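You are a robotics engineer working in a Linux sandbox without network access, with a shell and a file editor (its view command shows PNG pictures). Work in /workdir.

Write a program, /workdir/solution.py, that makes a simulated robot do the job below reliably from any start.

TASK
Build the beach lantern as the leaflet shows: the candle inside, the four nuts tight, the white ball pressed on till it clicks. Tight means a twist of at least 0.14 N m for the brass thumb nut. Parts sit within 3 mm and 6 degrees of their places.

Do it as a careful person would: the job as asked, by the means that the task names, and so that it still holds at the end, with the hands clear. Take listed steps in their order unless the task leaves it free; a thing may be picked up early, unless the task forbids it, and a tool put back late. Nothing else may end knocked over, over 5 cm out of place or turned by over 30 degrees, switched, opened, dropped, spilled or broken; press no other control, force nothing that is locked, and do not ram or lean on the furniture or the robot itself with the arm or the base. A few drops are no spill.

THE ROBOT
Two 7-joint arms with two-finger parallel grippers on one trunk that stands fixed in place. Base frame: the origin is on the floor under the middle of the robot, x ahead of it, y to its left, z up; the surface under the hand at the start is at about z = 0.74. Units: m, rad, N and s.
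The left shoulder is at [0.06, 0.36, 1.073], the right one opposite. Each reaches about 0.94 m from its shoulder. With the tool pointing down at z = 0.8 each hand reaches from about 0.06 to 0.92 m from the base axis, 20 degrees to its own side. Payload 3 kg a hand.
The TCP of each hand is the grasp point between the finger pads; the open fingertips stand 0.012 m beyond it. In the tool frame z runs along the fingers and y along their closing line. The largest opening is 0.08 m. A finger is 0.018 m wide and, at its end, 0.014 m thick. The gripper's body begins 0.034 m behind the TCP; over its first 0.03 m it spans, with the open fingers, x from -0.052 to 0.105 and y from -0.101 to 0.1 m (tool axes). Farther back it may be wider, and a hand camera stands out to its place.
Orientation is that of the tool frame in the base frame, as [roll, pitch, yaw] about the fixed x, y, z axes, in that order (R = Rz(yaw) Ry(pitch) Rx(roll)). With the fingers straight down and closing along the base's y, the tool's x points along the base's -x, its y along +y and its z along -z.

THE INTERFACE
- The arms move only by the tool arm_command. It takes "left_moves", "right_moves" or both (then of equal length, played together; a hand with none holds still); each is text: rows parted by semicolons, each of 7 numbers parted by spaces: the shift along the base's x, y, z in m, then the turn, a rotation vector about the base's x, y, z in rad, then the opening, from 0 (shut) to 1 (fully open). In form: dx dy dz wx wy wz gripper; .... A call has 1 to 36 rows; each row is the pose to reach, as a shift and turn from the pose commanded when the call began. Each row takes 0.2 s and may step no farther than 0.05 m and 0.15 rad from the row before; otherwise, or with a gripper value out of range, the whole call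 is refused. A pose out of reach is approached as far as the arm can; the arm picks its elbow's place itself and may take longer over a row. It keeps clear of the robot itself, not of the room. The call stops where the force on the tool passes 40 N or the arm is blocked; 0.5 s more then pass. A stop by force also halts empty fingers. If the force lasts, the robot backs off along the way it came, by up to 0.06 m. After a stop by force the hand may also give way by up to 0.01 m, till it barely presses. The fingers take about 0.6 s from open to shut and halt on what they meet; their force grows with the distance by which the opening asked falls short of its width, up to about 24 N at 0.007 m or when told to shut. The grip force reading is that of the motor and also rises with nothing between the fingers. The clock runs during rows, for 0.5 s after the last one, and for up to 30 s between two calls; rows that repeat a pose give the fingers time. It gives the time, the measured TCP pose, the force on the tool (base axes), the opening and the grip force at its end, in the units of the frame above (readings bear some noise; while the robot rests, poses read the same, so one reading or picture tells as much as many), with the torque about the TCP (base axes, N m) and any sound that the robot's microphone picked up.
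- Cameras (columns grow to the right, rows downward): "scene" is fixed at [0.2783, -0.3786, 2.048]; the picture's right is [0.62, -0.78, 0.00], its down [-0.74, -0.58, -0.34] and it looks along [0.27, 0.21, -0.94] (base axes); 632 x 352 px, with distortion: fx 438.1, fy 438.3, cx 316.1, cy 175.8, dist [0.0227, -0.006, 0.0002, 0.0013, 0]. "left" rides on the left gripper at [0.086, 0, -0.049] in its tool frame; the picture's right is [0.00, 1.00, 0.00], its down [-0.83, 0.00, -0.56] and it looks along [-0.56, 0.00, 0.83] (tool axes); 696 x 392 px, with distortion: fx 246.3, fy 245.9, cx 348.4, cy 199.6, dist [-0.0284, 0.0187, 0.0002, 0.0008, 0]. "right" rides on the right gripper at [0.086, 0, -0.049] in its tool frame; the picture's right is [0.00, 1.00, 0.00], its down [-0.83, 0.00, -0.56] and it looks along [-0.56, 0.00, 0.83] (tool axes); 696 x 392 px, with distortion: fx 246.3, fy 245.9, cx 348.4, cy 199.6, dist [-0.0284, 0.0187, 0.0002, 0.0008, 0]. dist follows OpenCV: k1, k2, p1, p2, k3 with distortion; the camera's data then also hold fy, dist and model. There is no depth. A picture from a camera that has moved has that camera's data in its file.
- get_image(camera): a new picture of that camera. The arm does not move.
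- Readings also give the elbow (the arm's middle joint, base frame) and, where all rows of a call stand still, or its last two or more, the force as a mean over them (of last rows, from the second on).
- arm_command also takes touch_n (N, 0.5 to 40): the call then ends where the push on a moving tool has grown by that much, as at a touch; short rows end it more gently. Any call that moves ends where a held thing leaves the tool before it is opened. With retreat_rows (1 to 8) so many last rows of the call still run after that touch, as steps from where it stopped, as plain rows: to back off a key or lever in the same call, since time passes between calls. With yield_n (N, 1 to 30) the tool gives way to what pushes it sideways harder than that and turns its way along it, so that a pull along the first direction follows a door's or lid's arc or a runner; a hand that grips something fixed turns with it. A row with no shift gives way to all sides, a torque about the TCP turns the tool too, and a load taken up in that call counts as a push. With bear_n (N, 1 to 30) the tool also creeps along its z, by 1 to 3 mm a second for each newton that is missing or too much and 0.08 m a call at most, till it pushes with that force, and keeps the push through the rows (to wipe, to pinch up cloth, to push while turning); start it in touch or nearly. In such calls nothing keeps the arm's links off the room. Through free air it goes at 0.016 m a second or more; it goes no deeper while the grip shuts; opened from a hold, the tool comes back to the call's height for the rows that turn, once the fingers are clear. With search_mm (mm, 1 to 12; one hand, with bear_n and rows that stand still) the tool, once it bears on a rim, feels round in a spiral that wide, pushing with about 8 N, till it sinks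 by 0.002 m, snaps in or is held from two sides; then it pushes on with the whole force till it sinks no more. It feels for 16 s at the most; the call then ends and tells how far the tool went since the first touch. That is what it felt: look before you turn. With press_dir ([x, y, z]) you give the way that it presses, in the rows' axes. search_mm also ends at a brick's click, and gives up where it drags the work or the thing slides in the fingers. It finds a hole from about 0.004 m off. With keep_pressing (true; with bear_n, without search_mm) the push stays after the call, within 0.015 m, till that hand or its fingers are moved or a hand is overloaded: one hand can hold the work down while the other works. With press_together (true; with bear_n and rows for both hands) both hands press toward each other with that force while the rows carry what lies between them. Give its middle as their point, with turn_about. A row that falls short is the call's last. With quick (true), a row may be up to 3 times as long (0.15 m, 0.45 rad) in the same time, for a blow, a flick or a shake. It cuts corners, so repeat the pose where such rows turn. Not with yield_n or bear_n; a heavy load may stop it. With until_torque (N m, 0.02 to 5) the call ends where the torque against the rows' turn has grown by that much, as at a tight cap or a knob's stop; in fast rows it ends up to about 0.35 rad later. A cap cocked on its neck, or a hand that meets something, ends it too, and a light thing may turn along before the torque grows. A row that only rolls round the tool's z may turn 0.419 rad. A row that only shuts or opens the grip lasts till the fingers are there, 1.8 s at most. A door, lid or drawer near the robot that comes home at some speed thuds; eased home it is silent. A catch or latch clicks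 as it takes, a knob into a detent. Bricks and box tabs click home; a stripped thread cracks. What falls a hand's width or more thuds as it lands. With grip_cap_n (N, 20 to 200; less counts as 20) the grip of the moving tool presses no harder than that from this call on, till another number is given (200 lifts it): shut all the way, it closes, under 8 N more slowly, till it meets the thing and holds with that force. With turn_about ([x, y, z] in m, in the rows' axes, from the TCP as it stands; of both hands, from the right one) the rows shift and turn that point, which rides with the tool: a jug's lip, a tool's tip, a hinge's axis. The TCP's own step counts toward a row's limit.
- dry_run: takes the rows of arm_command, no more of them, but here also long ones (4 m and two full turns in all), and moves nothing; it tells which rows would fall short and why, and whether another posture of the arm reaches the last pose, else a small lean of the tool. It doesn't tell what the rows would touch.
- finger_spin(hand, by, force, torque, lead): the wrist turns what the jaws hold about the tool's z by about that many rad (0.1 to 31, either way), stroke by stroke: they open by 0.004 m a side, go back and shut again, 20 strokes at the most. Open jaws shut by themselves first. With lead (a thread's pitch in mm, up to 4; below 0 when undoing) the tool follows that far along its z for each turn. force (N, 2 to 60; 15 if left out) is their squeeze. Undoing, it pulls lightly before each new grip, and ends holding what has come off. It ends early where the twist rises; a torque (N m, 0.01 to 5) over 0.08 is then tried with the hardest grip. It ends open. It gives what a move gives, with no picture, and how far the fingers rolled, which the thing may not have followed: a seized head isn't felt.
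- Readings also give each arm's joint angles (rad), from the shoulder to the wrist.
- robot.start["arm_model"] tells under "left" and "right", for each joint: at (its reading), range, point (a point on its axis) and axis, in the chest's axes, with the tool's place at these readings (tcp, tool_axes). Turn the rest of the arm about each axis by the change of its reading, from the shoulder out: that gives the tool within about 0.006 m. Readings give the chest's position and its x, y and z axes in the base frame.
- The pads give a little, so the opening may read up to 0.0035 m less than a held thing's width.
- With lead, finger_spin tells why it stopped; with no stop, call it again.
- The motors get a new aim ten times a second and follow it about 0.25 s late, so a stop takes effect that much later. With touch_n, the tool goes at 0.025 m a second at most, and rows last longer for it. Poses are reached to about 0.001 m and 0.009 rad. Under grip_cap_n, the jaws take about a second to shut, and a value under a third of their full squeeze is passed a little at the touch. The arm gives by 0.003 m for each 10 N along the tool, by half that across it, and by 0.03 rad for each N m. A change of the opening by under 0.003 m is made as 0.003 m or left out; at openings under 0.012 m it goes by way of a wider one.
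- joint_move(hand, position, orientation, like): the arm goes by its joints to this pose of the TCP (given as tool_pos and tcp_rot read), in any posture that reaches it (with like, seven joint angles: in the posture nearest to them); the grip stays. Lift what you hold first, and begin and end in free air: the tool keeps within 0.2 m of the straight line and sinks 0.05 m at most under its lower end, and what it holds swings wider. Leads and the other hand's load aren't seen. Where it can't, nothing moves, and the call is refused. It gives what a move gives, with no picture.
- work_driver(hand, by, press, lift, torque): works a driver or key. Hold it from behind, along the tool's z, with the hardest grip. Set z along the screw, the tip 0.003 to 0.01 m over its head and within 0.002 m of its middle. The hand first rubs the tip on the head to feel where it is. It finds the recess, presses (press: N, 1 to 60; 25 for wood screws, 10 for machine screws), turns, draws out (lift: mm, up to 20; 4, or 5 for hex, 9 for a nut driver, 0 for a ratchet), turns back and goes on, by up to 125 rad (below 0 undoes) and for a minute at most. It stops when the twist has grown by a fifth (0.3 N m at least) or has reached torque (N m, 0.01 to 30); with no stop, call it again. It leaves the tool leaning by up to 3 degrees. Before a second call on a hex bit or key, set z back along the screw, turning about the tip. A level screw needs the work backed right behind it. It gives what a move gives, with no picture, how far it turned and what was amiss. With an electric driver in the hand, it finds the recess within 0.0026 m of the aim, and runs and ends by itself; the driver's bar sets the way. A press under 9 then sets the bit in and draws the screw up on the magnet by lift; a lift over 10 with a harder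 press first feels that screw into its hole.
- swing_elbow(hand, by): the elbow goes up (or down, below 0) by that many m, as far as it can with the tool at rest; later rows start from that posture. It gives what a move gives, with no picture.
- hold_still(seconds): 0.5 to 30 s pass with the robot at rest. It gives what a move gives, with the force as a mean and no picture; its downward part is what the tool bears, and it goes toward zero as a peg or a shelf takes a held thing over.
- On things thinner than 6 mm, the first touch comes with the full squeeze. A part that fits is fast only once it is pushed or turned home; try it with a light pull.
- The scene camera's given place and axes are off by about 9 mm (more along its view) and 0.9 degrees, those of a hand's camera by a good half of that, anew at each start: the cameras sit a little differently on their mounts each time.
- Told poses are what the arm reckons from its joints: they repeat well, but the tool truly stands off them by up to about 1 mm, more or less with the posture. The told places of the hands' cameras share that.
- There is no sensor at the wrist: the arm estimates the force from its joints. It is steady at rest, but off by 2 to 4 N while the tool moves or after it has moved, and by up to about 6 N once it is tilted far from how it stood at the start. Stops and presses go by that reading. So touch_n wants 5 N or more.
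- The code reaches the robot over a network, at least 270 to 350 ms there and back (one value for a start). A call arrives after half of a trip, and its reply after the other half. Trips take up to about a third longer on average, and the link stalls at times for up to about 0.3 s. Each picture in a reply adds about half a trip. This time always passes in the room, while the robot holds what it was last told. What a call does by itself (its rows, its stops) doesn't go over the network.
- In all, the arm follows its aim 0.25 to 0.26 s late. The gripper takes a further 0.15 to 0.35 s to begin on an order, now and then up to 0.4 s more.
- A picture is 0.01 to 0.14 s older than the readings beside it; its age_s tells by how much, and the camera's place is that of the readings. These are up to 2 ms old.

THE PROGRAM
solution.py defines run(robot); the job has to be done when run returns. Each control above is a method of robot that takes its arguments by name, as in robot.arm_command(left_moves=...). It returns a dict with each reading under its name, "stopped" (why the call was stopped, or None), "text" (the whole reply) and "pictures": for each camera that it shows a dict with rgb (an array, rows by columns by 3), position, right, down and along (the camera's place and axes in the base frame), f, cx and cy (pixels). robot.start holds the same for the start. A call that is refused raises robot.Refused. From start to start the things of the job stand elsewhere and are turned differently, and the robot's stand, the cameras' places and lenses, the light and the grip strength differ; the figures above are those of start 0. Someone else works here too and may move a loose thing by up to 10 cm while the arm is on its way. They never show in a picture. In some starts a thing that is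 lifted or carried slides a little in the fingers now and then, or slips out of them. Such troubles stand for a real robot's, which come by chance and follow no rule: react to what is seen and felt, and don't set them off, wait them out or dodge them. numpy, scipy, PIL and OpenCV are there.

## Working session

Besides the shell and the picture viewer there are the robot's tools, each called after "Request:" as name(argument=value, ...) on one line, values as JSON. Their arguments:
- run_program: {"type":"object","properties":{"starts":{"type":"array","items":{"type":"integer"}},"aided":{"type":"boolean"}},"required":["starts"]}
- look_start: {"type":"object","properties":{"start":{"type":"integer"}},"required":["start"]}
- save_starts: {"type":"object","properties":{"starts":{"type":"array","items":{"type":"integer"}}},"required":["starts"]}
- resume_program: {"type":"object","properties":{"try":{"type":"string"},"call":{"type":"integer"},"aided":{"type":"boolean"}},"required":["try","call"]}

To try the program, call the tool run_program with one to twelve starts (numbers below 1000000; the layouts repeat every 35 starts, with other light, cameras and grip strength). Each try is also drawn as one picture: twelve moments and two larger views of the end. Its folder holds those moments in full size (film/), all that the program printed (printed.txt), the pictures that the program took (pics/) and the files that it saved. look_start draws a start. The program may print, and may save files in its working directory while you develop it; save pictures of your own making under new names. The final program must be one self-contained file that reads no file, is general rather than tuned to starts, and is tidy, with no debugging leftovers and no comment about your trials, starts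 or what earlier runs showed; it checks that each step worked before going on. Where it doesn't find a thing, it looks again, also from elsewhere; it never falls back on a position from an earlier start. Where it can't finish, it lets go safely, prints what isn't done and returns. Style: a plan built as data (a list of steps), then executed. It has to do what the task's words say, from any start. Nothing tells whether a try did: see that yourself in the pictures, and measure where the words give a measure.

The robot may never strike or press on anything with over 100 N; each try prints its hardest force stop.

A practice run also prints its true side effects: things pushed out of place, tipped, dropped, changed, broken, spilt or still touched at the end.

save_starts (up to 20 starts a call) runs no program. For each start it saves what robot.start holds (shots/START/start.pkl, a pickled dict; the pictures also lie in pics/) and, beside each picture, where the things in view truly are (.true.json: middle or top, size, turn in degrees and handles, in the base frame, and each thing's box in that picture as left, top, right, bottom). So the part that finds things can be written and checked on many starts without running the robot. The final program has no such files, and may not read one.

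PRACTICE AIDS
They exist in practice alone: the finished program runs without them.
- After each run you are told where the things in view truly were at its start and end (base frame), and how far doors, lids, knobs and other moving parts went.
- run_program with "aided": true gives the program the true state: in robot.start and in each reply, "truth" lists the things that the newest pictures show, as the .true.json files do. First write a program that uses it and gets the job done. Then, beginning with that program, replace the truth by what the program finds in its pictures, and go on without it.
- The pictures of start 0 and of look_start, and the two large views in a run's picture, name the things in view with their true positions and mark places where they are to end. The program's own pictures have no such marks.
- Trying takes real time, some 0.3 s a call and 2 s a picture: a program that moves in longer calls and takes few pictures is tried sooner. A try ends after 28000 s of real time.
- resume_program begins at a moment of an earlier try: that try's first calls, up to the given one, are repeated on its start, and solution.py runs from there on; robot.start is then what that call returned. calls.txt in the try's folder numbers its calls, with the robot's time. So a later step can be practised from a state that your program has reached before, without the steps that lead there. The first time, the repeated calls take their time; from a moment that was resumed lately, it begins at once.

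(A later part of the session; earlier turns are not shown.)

```bash
cd /workdir; cat > tools/mont.py <<'E'
import sys,cv2,numpy as np
def mont(files,out,cols=3,scale=1.0,labels=None):
    ims=[cv2.imread(f) if isinstance(f,str) else f for f in files]
    h=max(i.shape[0] for i in ims); w=max(i.shape[1] for i in ims)
    rows=(len(ims)+cols-1)//cols
    M=np.zeros((rows*h,cols*w,3),np.uint8)
    for k,i in enumerate(ims):
        i=i.copy()
        if labels: cv2.putText(i,str(labels[k]),(4,16),0,0.55,(0,255,255),2)
        M[(k//cols)*h:(k//cols)*h+i.shape[0],(k%cols)*w:(k%cols)*w+i.shape[1]]=i
    if scale!=1: M=cv2.resize(M,None,fx=scale,fy=scale,interpolation=cv2.INTER_AREA if scale<1 else cv2.INTER_CUBIC)
    cv2.imwrite(out,M)
if __name__=='__main__':
    mont(sys.argv[4:],sys.argv[1],int(sys.argv[2]),float(sys.argv[3]),[f.split('/')[-1] if 'shots' not in f else f.split('/')[1] for f in sys.argv[4:]])
E
python3 tools/mont.py view/m1.png 3 1 $(for i in 2 3 4 5 6 7 8 9 10 11 12 13; do echo shots/$i/pics/000_scene.png; done)
```

```text
(no output)
```

View /workdir/view/m1.png

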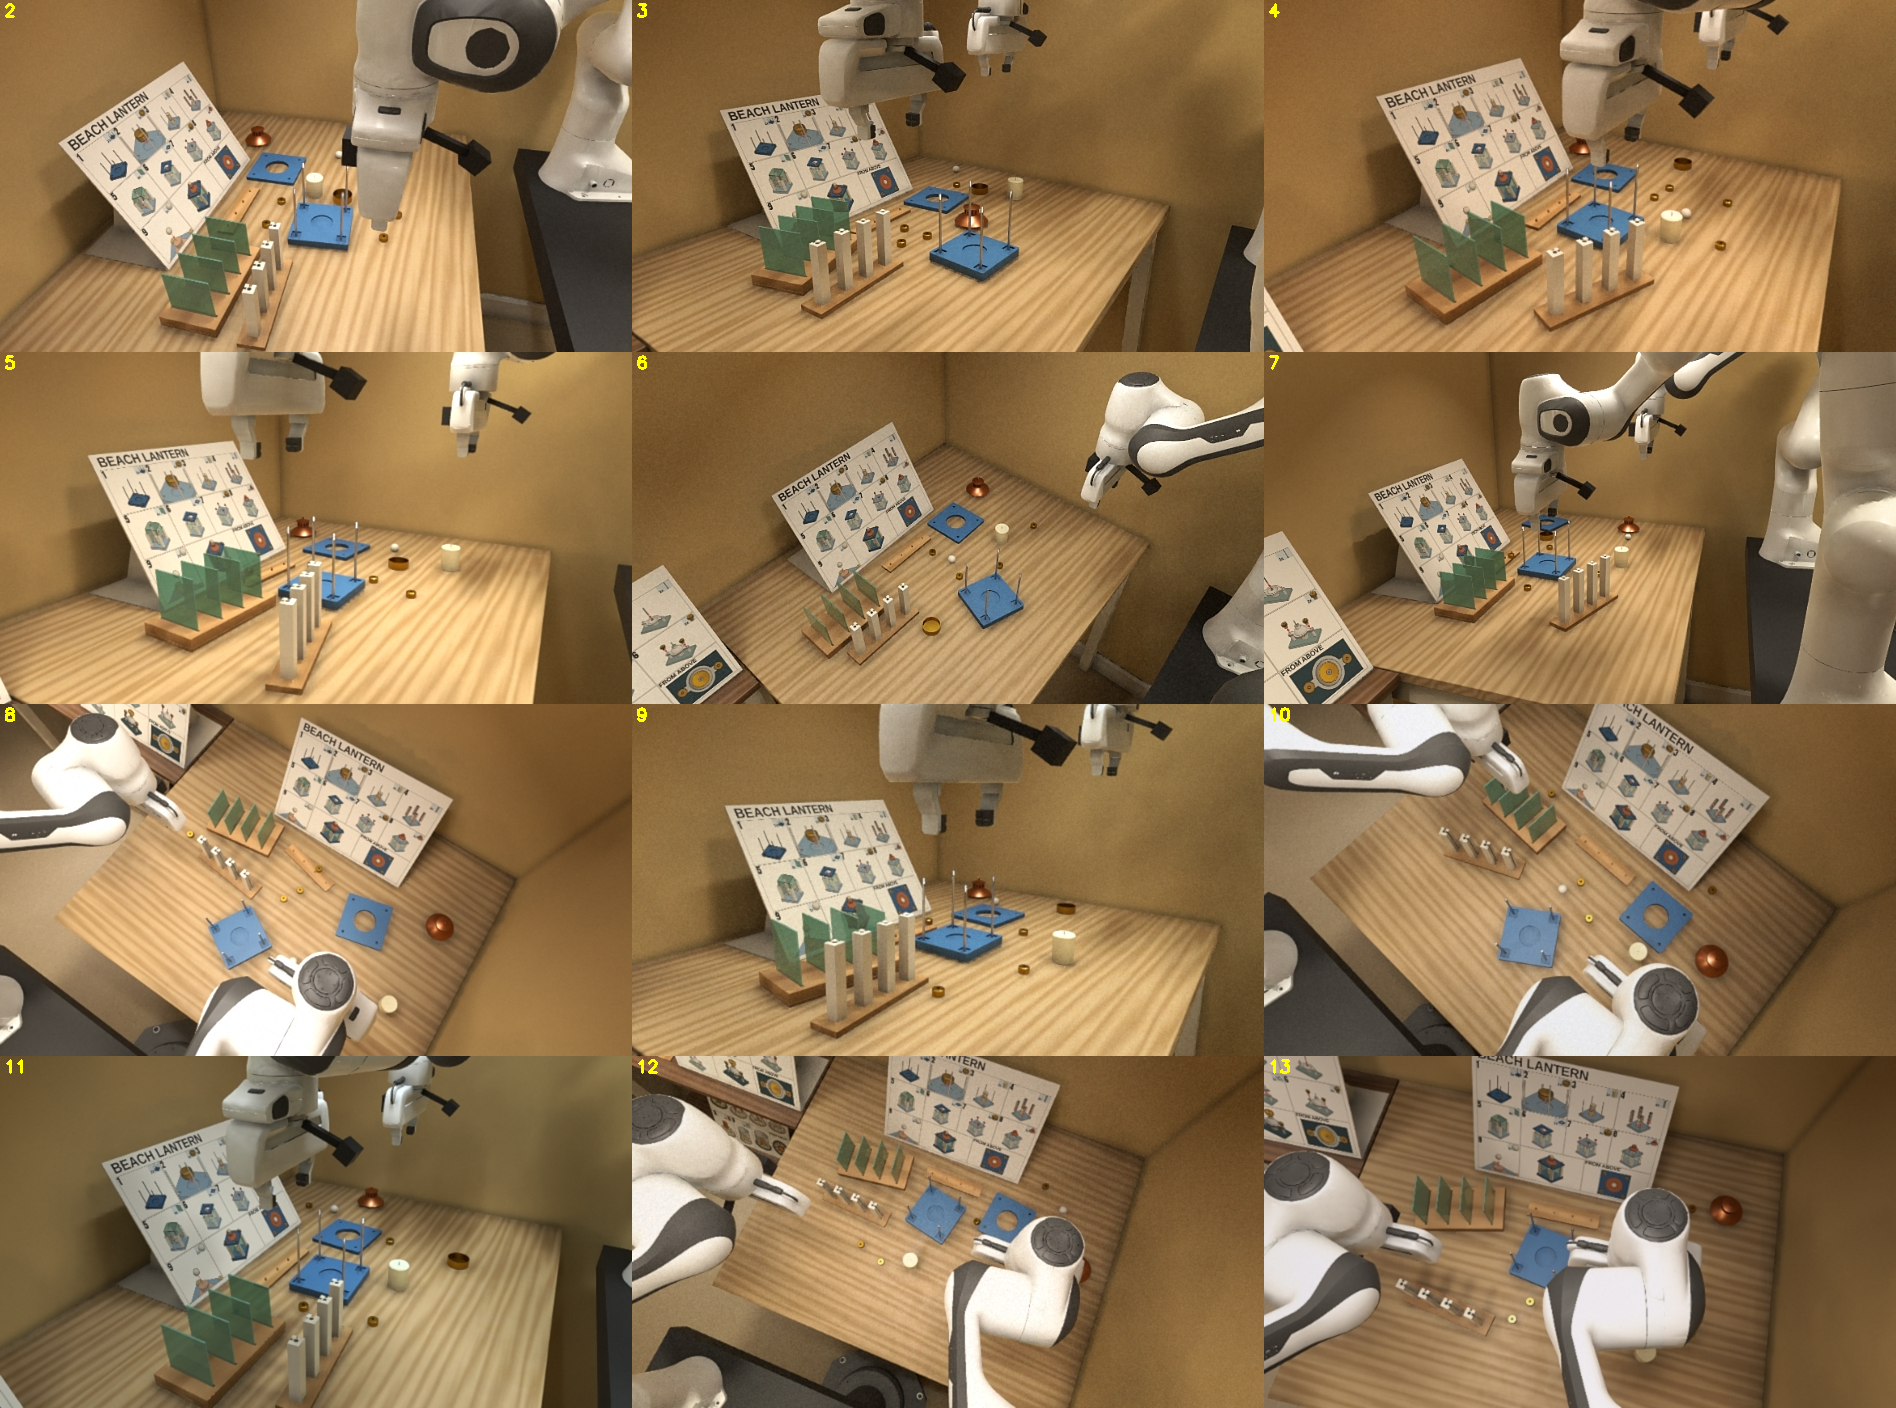

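```bash
cd /workdir; cat > tools/geo.py <<'E'
import numpy as np, cv2, json
def cam_of(path):
    c=json.load(open(path.replace('.png','.json')))
    c['rgb']=cv2.imread(path)[:,:,::-1].copy()
    return c
def KD(c):
    K=np.array([[c['f'],0,c['cx']],[0,c.get('fy',c['f']),c['cy']],[0,0,1.]]); return K,np.array(c.get('dist',[0]*5),float)
def Rc(c):
    R=np.array([c['right'],c['down'],c['along']],float); u,_,v=np.linalg.svd(R); return u@v
def ray(c,uv):
    K,D=KD(c); n=cv2.undistortPoints(np.array(uv,float).reshape(-1,1,2),K,D).reshape(-1,2)
    d=np.c_[n,np.ones(len(n))]@Rc(c); return d/np.linalg.norm(d,axis=1)[:,None]
def onz(c,uv,z):
    d=ray(c,uv); p=np.array(c['position']); return p+d*((z-p[2])/d[:,2])[:,None]
def proj(c,P):
    K,D=KD(c); P=(np.array(P,float).reshape(-1,3)-c['position'])@Rc(c).T
    return cv2.projectPoints(P,np.zeros(3),np.zeros(3),K,D)[0].reshape(-1,2)
def tri(cs,uvs):
    A=np.zeros((3,3));b=np.zeros(3)
    for c,uv in zip(cs,uvs):
        d=ray(c,[uv])[0]; M=np.eye(3)-np.outer(d,d); A+=M; b+=M@np.array(c['position'])
    return np.linalg.solve(A,b)
E
python3 - <<'E'
import sys; sys.path.insert(0,'/workdir/tools')
from geo import *
r=cam_of('/workdir/shots/0/pics/000_right.png'); s=cam_of('/workdir/shots/0/pics/000_scene.png')
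print(onz(r,[[368,234],[552,234]],0.745))
print(onz(s,[[414,170],[339,21],[463,106]],0.745))
for z in [0.9,1.0,1.05]: print(z,onz(s,[[339,21],[463,106]],z))
E
```

```text
[[ 0.83013638 -0.3088534   0.745     ]
 [ 0.83088252  0.05796166  0.745     ]]
[[ 0.85578225 -0.31808912  0.745     ]
 [ 1.16578118  0.21729667  0.745     ]
 [ 1.14676779 -0.31794366  0.745     ]]
0.9 [[ 1.06020974  0.14641103  0.9       ]
 [ 1.04345811 -0.32515911  0.9       ]]
1.0 [[ 0.99209914  0.10067836  1.        ]
 [ 0.97680671 -0.32981424  1.        ]]
1.05 [[ 0.95804384  0.07781203  1.05      ]
 [ 0.94348101 -0.3321418   1.05      ]]
```

```bash
cd /workdir; mkdir -p exp; cat > exp/lib0.py <<'E'
import numpy as np, cv2, pickle
from scipy.spatial.transform import Rotation as Rot
DOWN=np.diag([-1.,1.,-1.])
def Rz(a): return Rot.from_rotvec([0,0,a]).as_matrix()
def Ry(a): return Rot.from_rotvec([0,a,0]).as_matrix()
def Rx(a): return Rot.from_rotvec([a,0,0]).as_matrix()
CAM=np.array([0.086,0,-0.049])
class Bot:
    def __init__(s,robot):
        s.r=robot; s.last=robot.start; s.grip={'left':1.0,'right':1.0}; s.n=0
    def pose(s,h):
        return np.array(s.last[h+'_tool_pos']), Rot.from_euler('xyz',s.last[h+'_tcp_rot']).as_matrix()
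    def cmd(s,h,rows,**kw):
        txt='; '.join(' '.join('%.5f'%v for v in r) for r in rows)
        s.last=s.r.arm_command(**{h+'_moves':txt},**kw)
        s.grip[h]=rows[-1][6]
        if s.last['stopped']: print('STOP',s.last['stopped'])
        return s.last
    def move(s,h,p=None,R=None,g=None,step=0.04,astep=0.13,hold=0,**kw):
        while True:
            p0,R0=s.pose(h)
            d=np.zeros(3) if p is None else np.array(p)-p0
            w=np.zeros(3) if R is None else Rot.from_matrix(R@R0.T).as_rotvec()
            gg=s.grip[h] if g is None else g
            n=max(1,int(np.ceil(max(np.linalg.norm(d)/step,np.linalg.norm(w)/astep))))
            rows=[[*(d*k/n),*(w*k/n),gg] for k in range(1,n+1)]+[[*d,*w,gg]]*hold
            s.cmd(h,rows[:36],**kw)
            if len(rows)<=36 or s.last['stopped']: return s.last
    def pic(s,cam,name=None):
        o=s.r.get_image(camera=cam); 
        c=o['pictures'][cam]
        if name:
            pickle.dump((c,{k:v for k,v in o.items() if k!='pictures'}),open(name+'.pkl','wb'))
        return c
    def show(s,h,tag=''):
        l=s.last
        print(tag,'t',l['t'],'p',l[h+'_tool_pos'],'r',l[h+'_tcp_rot'],'F',l[h+'_contact_force'],'M',l[h+'_moment'],'gap',l[h+'_finger_gap'],'ff',l[h+'_finger_force'],l['stopped'])
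E
cat > exp/e1.py <<'E'
def run(robot):
    b=Bot(robot)
    R=Ry(-np.radians(29))@DOWN
    n=np.array([-0.89,0,0.45]); up=np.array([0.45,0,0.89])
    foot=np.array([0.83,0,0.745])
    o=b.move('left',[0.5,0.35,1.09])
    print(o['text']); print(list(o['pictures'].keys()), list(o.keys()))
    for (yy,uu,dist) in [(-0.115,0.18,0.27),(-0.21,0.30,0.15),(-0.02,0.30,0.15),(-0.02,0.2,0.15),(-0.21,0.2,0.15),(-0.21,0.12,0.16),(-0.06,0.12,0.16)]:
        c=foot+up*uu+n*dist; c[1]=yy
        o=b.move('right',c-R@CAM,R); b.show('right')
        b.pic('right')
    b.move('right',[0.6,-0.3,1.05],DOWN)
    # close views
    for p in [[0.68,-0.096,0.95],[0.62,-0.096,0.92],[0.80,-0.299,0.92],[0.72,-0.299,0.80],[0.63,-0.44,0.85],[0.56,-0.44,0.82],[0.5,-0.144,0.9],[0.49,-0.144,0.83]]:
        b.move('right',p,DOWN); b.show('right'); b.pic('right')
    b.move('right',[0.5,-0.35,1.05],DOWN)
    for p in [[0.68,0.11,0.92],[0.646,0.133,0.885],[0.76,0.13,0.90],[0.60,0.258,0.92],[0.604,0.28,0.78]]:
        b.move('left',p,DOWN); b.show('left'); b.pic('left')
    b.move('left',[0.6,0.28,1.0],DOWN)
E
cat exp/lib0.py exp/e1.py > solution.py
```

```text
(no output)
```

Request:
run_program(starts=[0])

```text
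start 0: the program ran to its end; ended at 55 s after 44 calls; force stops 0; side effects: none; picture: runs/004_start0/film.png
truly, at the start (base frame, m): lantern base middle [0.628, -0.096, 0.809], turned -86.0 degrees; grooved post middle [0.66, 0.034, 0.802], turned -82.0 degrees; sea-glass pane middle [0.756, 0.054, 0.795], turned -3.0 degrees; grooved post middle [0.653, 0.083, 0.802], turned -82.0 degrees; sea-glass pane middle [0.759, 0.104, 0.795], turned -3.0 degrees; grooved post middle [0.646, 0.133, 0.802], turned -82.0 degrees; sea-glass pane middle [0.762, 0.154, 0.795], turned -3.0 degrees; grooved post middle [0.639, 0.182, 0.802], turned -82.0 degrees; sea-glass pane middle [0.765, 0.204, 0.795], turned -3.0 degrees; brass candle cup middle [0.486, -0.144, 0.749], turned 26.0 degrees; cream votive candle middle [0.489, -0.053, 0.769], turned -21.0 degrees; top frame middle [0.744, -0.299, 0.745], turned -102.0 degrees; copper hood middle [0.634, -0.442, 0.768], turned 156.0 degrees; brass thumb nut middle [0.604, 0.258, 0.746], turned -80.0 degrees; brass thumb nut middle [0.81, -0.028, 0.746], turned 147.0 degrees; brass thumb nut middle [0.883, -0.343, 0.746], turned -138.0 degrees
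truly, at the end (base frame, m): lantern base middle [0.628, -0.096, 0.809], turned -86.0 degrees; grooved post middle [0.66, 0.034, 0.802], turned -82.0 degrees; sea-glass pane middle [0.756, 0.054, 0.795], turned -3.0 degrees; grooved post middle [0.653, 0.083, 0.802], turned -82.0 degrees; sea-glass pane middle [0.759, 0.104, 0.795], turned -3.0 degrees; grooved post middle [0.646, 0.133, 0.802], turned -82.0 degrees; sea-glass pane middle [0.762, 0.154, 0.795], turned -3.0 degrees; grooved post middle [0.639, 0.182, 0.802], turned -82.0 degrees; sea-glass pane middle [0.765, 0.204, 0.795], turned -3.0 degrees; brass candle cup middle [0.486, -0.144, 0.749], turned 26.0 degrees; cream votive candle middle [0.489, -0.053, 0.769], turned -21.0 degrees; top frame middle [0.744, -0.299, 0.745], turned -102.0 degrees; copper hood middle [0.634, -0.442, 0.768], turned 156.0 degrees; brass thumb nut middle [0.604, 0.258, 0.746], turned -80.0 degrees; brass thumb nut middle [0.81, -0.028, 0.746], turned 147.0 degrees; brass thumb nut middle [0.883, -0.343, 0.746], turned -138.0 degrees
', 'pictures']
 t 4.2 p [0.7697, -0.1143, 1.0257] r [-3.142, 0.504, -3.138] F [0.6, 0.6, -2.1] M [-0.3, -0.01, 0.14] gap 0.0799 ff 0.2 None
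 t 6.8 p [0.9286, -0.2113, 1.0777] r [3.142, 0.508, 3.135] F [1.3, -0.7, -2.4] M [-0.01, 0.04, 0.05] gap 0.0799 ff 0.1 None
 t 8.3 p [0.9284, -0.2111, 1.0778] r [3.142, 0.508, 3.135] F [0.9, -0.4, -2.5] M [-0.17, -0.02, 0.12] gap 0.0799 ff 0.0 None
 t 10.8 p [0.8886, -0.0417, 0.999] r [-3.135, 0.509, -3.138] F [1.0, 0.5, -1.9] M [-0.13, -0.08, 0.08] gap 0.0799 ff 0.0 None
 t 13.3 p [0.8857, -0.2105, 0.9888] r [3.14, 0.504, 3.141] F [2.1, 1.6, -1.8] M [-0.41, 0.19, 0.14] gap 0.0799 ff 0.0 None
 t 15.1 p [0.8406, -0.2101, 0.9233] r [3.138, 0.51, -3.141] F [1.0, 1.6, -2.8] M [-0.19, -0.09, 0.19] gap 0.0799 ff 0.1 None
 t 17.1 p [0.8406, -0.0599, 0.9228] r [-3.14, 0.502, 3.14] F [-0.1, -1.5, -3.3] M [-0.14, -0.33, 0.18] gap 0.0799 ff 0.0 None
 t 23.8 p [0.6797, -0.096, 0.9517] r [3.14, 0.004, -3.137] F [0.7, 1.3, -2.3] M [-0.18, 0.06, -0.03] gap 0.0799 ff 0.1 None
 t 26.2 p [0.6201, -0.0963, 0.9172] r [-3.14, -0.005, 3.138] F [0.7, -0.5, -0.1] M [0.13, -0.01, 0.2] gap 0.0799 ff 0.1 None
 t 28.8 p [0.8002, -0.2998, 0.9213] r [3.134, -0.002, 3.14] F [-0.8, 0.8, -2.2] M [-0.35, -0.1, 0.07] gap 0.0799 ff 0.0 None
 t 30.8 p [0.7195, -0.2985, 0.7993] r [-3.14, 0.007, -3.136] F [-0.3, 0.9, -0.2] M [-0.08, 0.09, 0.22] gap 0.0799 ff 0.0 None
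 t 33.0 p [0.6298, -0.4396, 0.8501] r [-3.141, -0.002, -3.14] F [-0.1, 1.1, -1.2] M [-0.12, 0.1, 0.02] gap 0.0799 ff 0.2 None
 t 34.8 p [0.5601, -0.4399, 0.8205] r [-3.14, 0.0, 3.141] F [1.6, 0.3, -1.2] M [-0.09, 0.34, 0.01] gap 0.0799 ff 0.0 None
 t 37.8 p [0.5004, -0.1436, 0.8991] r [-3.136, 0.0, 3.138] F [-0.1, -0.1, -2.0] M [-0.11, -0.02, 0.03] gap 0.0799 ff 0.0 None
 t 39.4 p [0.4898, -0.1448, 0.8298] r [3.135, -0.004, 3.138] F [0.0, 0.0, -3.2] M [-0.07, 0.18, 0.19] gap 0.0799 ff 0.1 None
 t 44.8 p [0.6803, 0.1097, 0.9202] r [3.14, -0.002, -3.139] F [1.9, -1.2, 2.0] M [0.04, 0.21, -0.05] gap 0.0799 ff 0.0 None
 t 46.4 p [0.6453, 0.133, 0.8844] r [-3.14, 0.004, 3.135] F [2.0, -2.8, 0.4] M [0.33, 0.27, -0.05] gap 0.0799 ff 0.1 None
 t 48.2 p [0.7603, 0.1308, 0.9005] r [3.14, -0.005, 3.14] F [1.3, -0.4, 0.1] M [0.08, 0.28, 0.09] gap 0.0799 ff 0.2 None
 t 50.6 p [0.6005, 0.2578, 0.9203] r [-3.138, 0.009, 3.14] F [2.6, -2.9, -0.9] M [0.42, 0.24, 0.0] gap 0.0799 ff 0.0 None
 t 52.6 p [0.6036, 0.2798, 0.7797] r [-3.14, -0.005, -3.136] F [1.7, -1.3, 0.5] M [0.23, 0.33, 0.0] gap 0.0799 ff 0.1 None
```

```bash
cd /workdir; ls runs/004_start0 runs/004_start0/pics | head -80; head -30 runs/004_start0/printed.txt; head -20 runs/004_start0/calls.txt
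```

```text
runs/004_start0:
calls.txt
film
film.png
pics
printed.txt
solution.py

runs/004_start0/pics:
000_left.json
000_left.png
000_right.json
000_right.png
000_scene.json
000_scene.png
003_right.json
003_right.png
006_right.json
006_right.png
008_right.json
008_right.png
010_right.json
010_right.png
013_right.json
013_right.png
015_right.json
015_right.png
017_right.json
017_right.png
021_right.json
021_right.png
024_right.json
024_right.png
026_right.json
026_right.png
028_right.json
028_right.png
031_right.json
031_right.png
033_right.json
033_right.png
035_right.json
035_right.png
038_right.json
038_right.png
042_left.json
042_left.png
044_left.json
044_left.png
046_left.json
046_left.png
049_left.json
049_left.png
051_left.json
051_left.png
t: 1.7
left_tool_pos: [0.4999, 0.35, 1.0898]
left_tcp_rot: [-3.138, 0.002, -3.141]
left_contact_force: [1.3, -3.3, -0.3]
left_moment: [0.32, 0.15, -0.02]
left_finger_gap: 0.0799
left_finger_force: 0.0
left_joint angles: [0.152, -0.342, -0.12, 2.384, -0.042, 1.096, 0.056]
left_elbow: [0.0331, 0.3739, 1.398]
right_tool_pos: [0.5877, -0.3479, 1.0602]
right_tcp_rot: [3.139, -0.002, 3.141]
right_contact_force: [0.1, 0.4, -2.4]
right_moment: [-0.2, 0.2, 0.1]
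right_finger_gap: 0.0799
right_finger_force: 0.1
right_joint angles: [0.031, -0.047, -0.009, 2.154, 0.0, 1.035, 0.023]
right_elbow: [0.1281, -0.3589, 1.3929]
left joints allow a turn about the tool's z of: [4.538, -2.094]
chest position: [0.0002, -0.0001, 1.073]
chest axes: [[1.0, 0.0, -0.0001], [0.0, 1.0, 0.0002], [0.0001, -0.0002, 1.0]]
[] ['stopped', 'text', 't', 'left_tool_pos', 'left_tcp_rot', 'left_contact_force', 'left_moment', 'left_finger_gap', 'left_finger_force', 'left_joint angles', 'left_elbow', 'right_tool_pos', 'right_tcp_rot', 'right_contact_force', 'right_moment', 'right_finger_gap', 'right_finger_force', 'right_joint angles', 'right_elbow', "left joints allow a turn about the tool's z of", 'chest position', 'chest axes', 'pictures']
 t 4.2 p [0.7697, -0.1143, 1.0257] r [-3.142, 0.504, -3.138] F [0.6, 0.6, -2.1] M [-0.3, -0.01, 0.14] gap 0.0799 ff 0.2 None
 t 6.8 p [0.9286, -0.2113, 1.0777] r [3.142, 0.508, 3.135] F [1.3, -0.7, -2.4] M [-0.01, 0.04, 0.05] gap 0.0799 ff 0.1 None
 t 8.3 p [0.9284, -0.2111, 1.0778] r [3.142, 0.508, 3.135] F [0.9, -0.4, -2.5] M [-0.17, -0.02, 0.12] gap 0.0799 ff 0.0 None
 t 10.8 p [0.8886, -0.0417, 0.999] r [-3.135, 0.509, -3.138] F [1.0, 0.5, -1.9] M [-0.13, -0.08, 0.08] gap 0.0799 ff 0.0 None
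 t 13.3 p [0.8857, -0.2105, 0.9888] r [3.14, 0.504, 3.141] F [2.1, 1.6, -1.8] M [-0.41, 0.19, 0.14] gap 0.0799 ff 0.0 None
 t 15.1 p [0.8406, -0.2101, 0.9233] r [3.138, 0.51, -3.141] F [1.0, 1.6, -2.8] M [-0.19, -0.09, 0.19] gap 0.0799 ff 0.1 None
 t 17.1 p [0.8406, -0.0599, 0.9228] r [-3.14, 0.502, 3.14] F [-0.1, -1.5, -3.3] M [-0.14, -0.33, 0.18] gap 0.0799 ff 0.0 None
 t 23.8 p [0.6797, -0.096, 0.9517] r [3.14, 0.004, -3.137] F [0.7, 1.3, -2.3] M [-0.18, 0.06, -0.03] gap 0.0799 ff 0.1 None
 t 26.2 p [0.6201, -0.0963, 0.9172] r [-3.14, -0.005, 3.138] F [0.7, -0.5, -0.1] M [0.13, -0.01, 0.2] gap 0.0799 ff 0.1 None
1 1.7 s arm_command
2 4.2 s arm_command
3 4.5 s get_image
4 6.8 s arm_command
5 7.1 s get_image
6 8.3 s arm_command
7 8.6 s get_image
8 10.8 s arm_command
9 11.1 s get_image
10 13.3 s arm_command
11 13.6 s get_image
12 15.1 s arm_command
13 15.4 s get_image
14 17.1 s arm_command
15 17.4 s get_image
16 21.1 s arm_command
17 23.8 s arm_command
18 24.1 s get_image
19 26.2 s arm_command
20 26.5 s get_image
```

```bash
cd /workdir; python3 - <<'E'
import cv2,sys
sys.path.insert(0,'tools')
from mont import mont
d='runs/004_start0/pics/'
fs=['003','006','010','013','015','017']
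ims=[cv2.rotate(cv2.imread(d+f+'_right.png'),cv2.ROTATE_180) for f in fs]
mont(ims,'view/leaf.png',2,1.4,fs)
E
```

```text
(no output)
```

View /workdir/view/leaf.png

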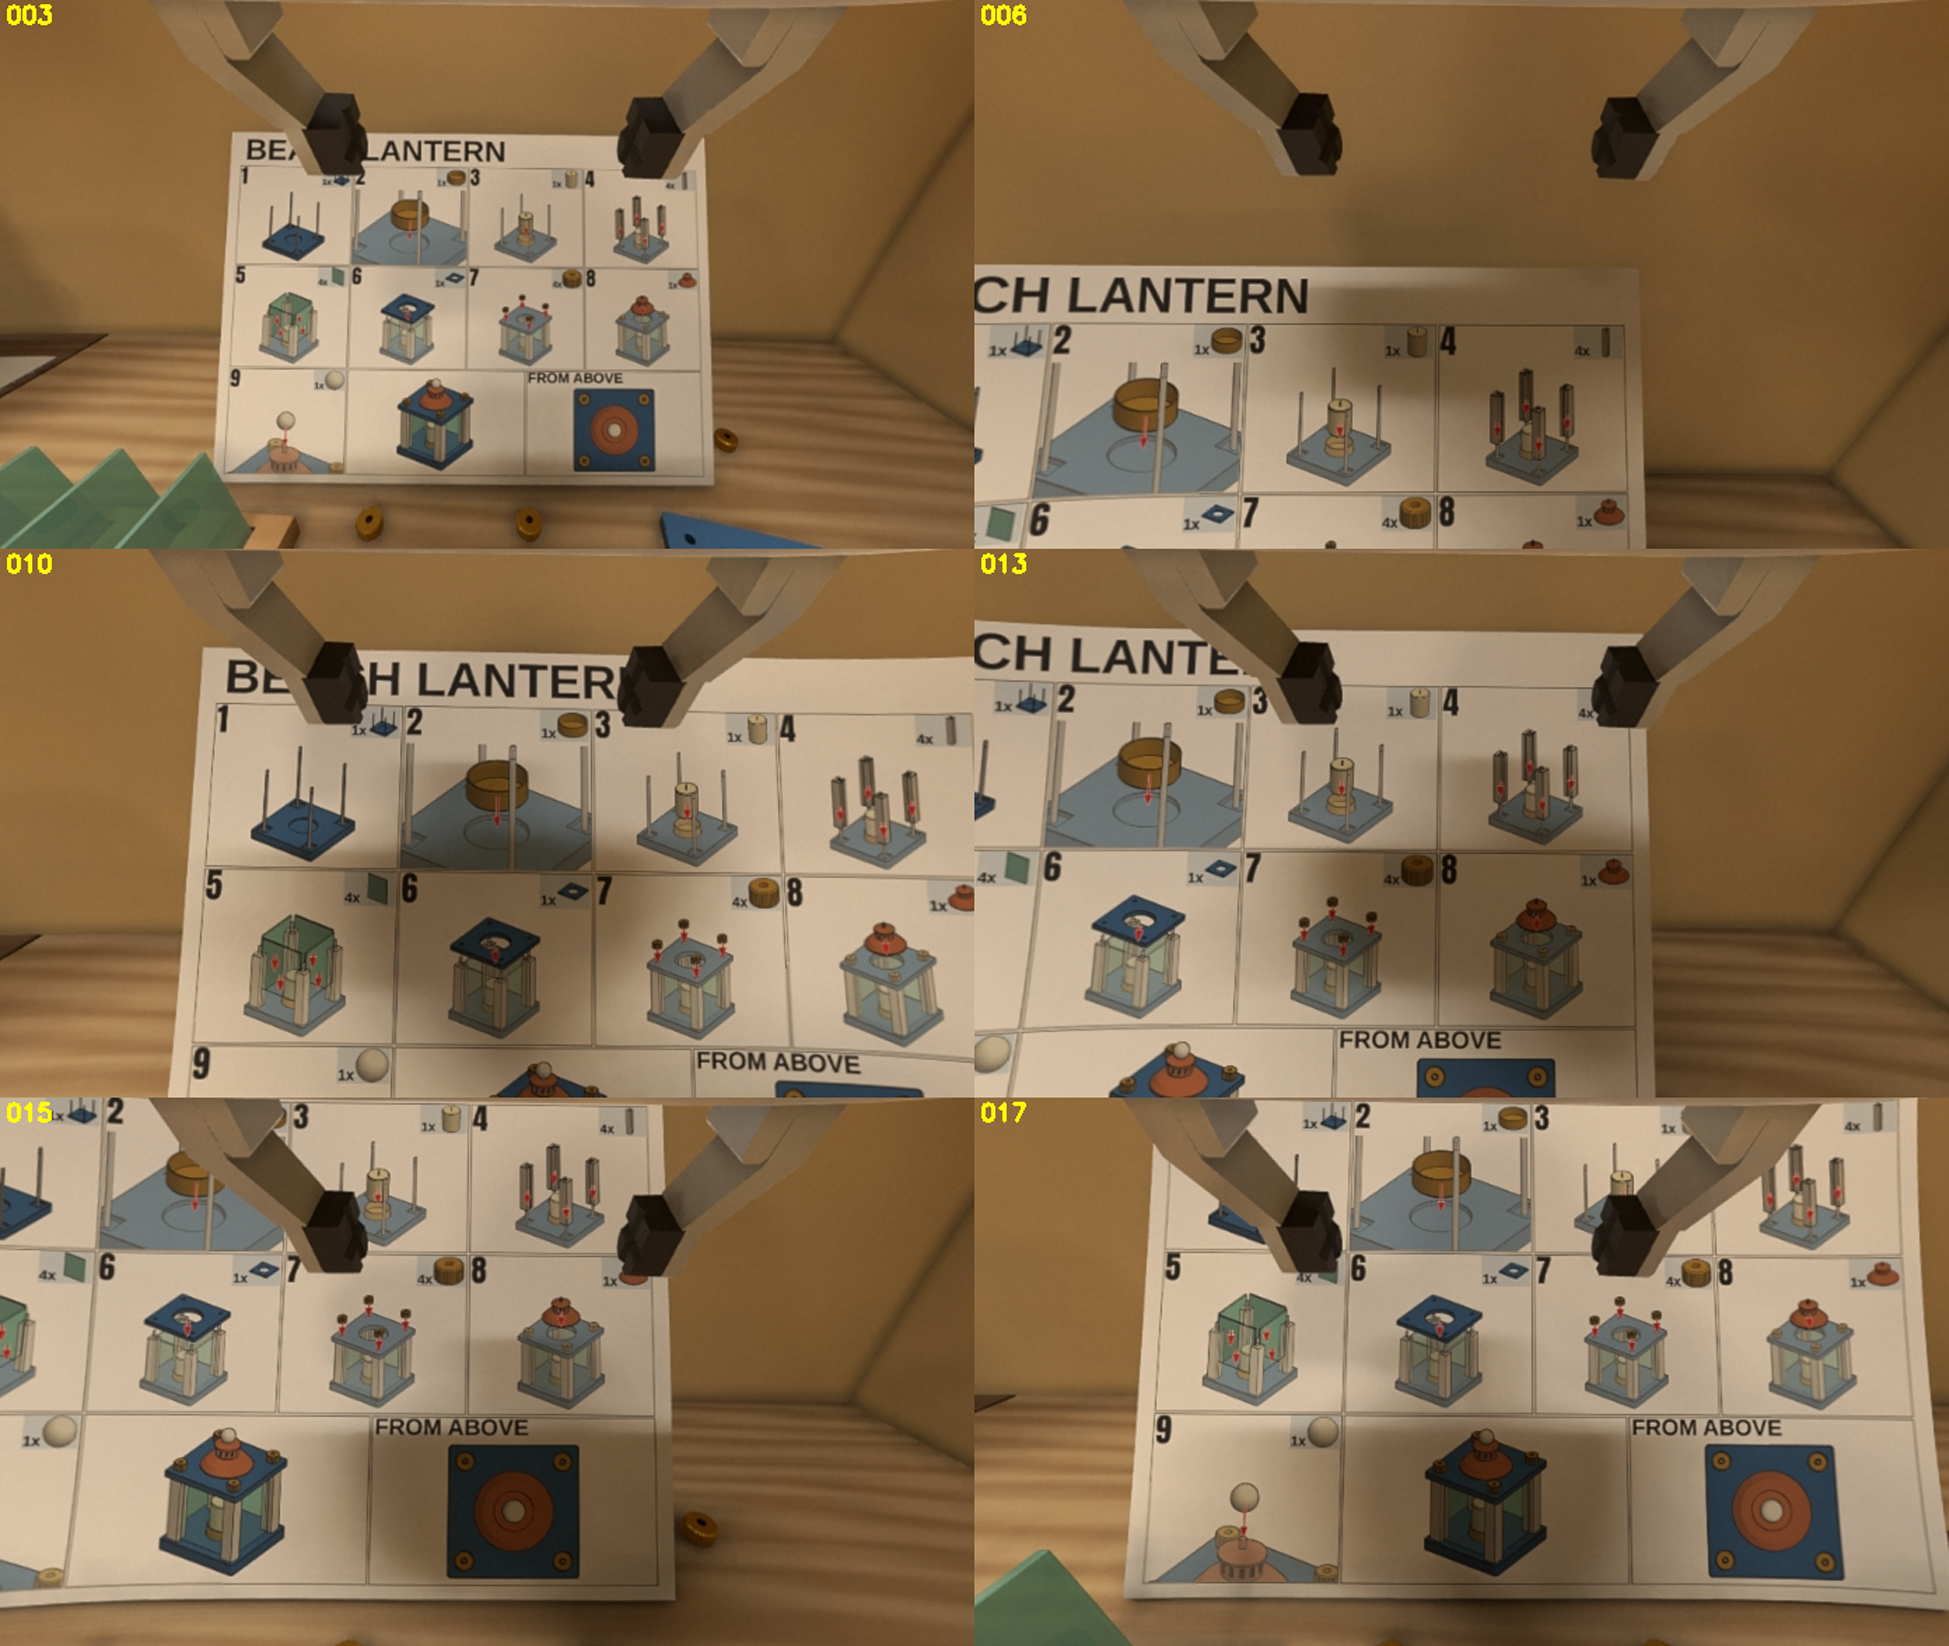

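```bash
cd /workdir; python3 - <<'E'
import cv2,sys
sys.path.insert(0,'tools')
from mont import mont
d='runs/004_start0/pics/'
fs=['021_right','024_right','026_right','028_right','031_right','033_right']
ims=[cv2.rotate(cv2.imread(d+f+'.png'),cv2.ROTATE_180) for f in fs]
mont(ims,'view/a.png',2,1.4,fs)
fs=['038_right','042_left','044_left','046_left','049_left','051_left']
ims=[cv2.rotate(cv2.imread(d+f+'.png'),cv2.ROTATE_180) for f in fs]
mont(ims,'view/b.png',2,1.4,fs)
E
```

```text
(no output)
```

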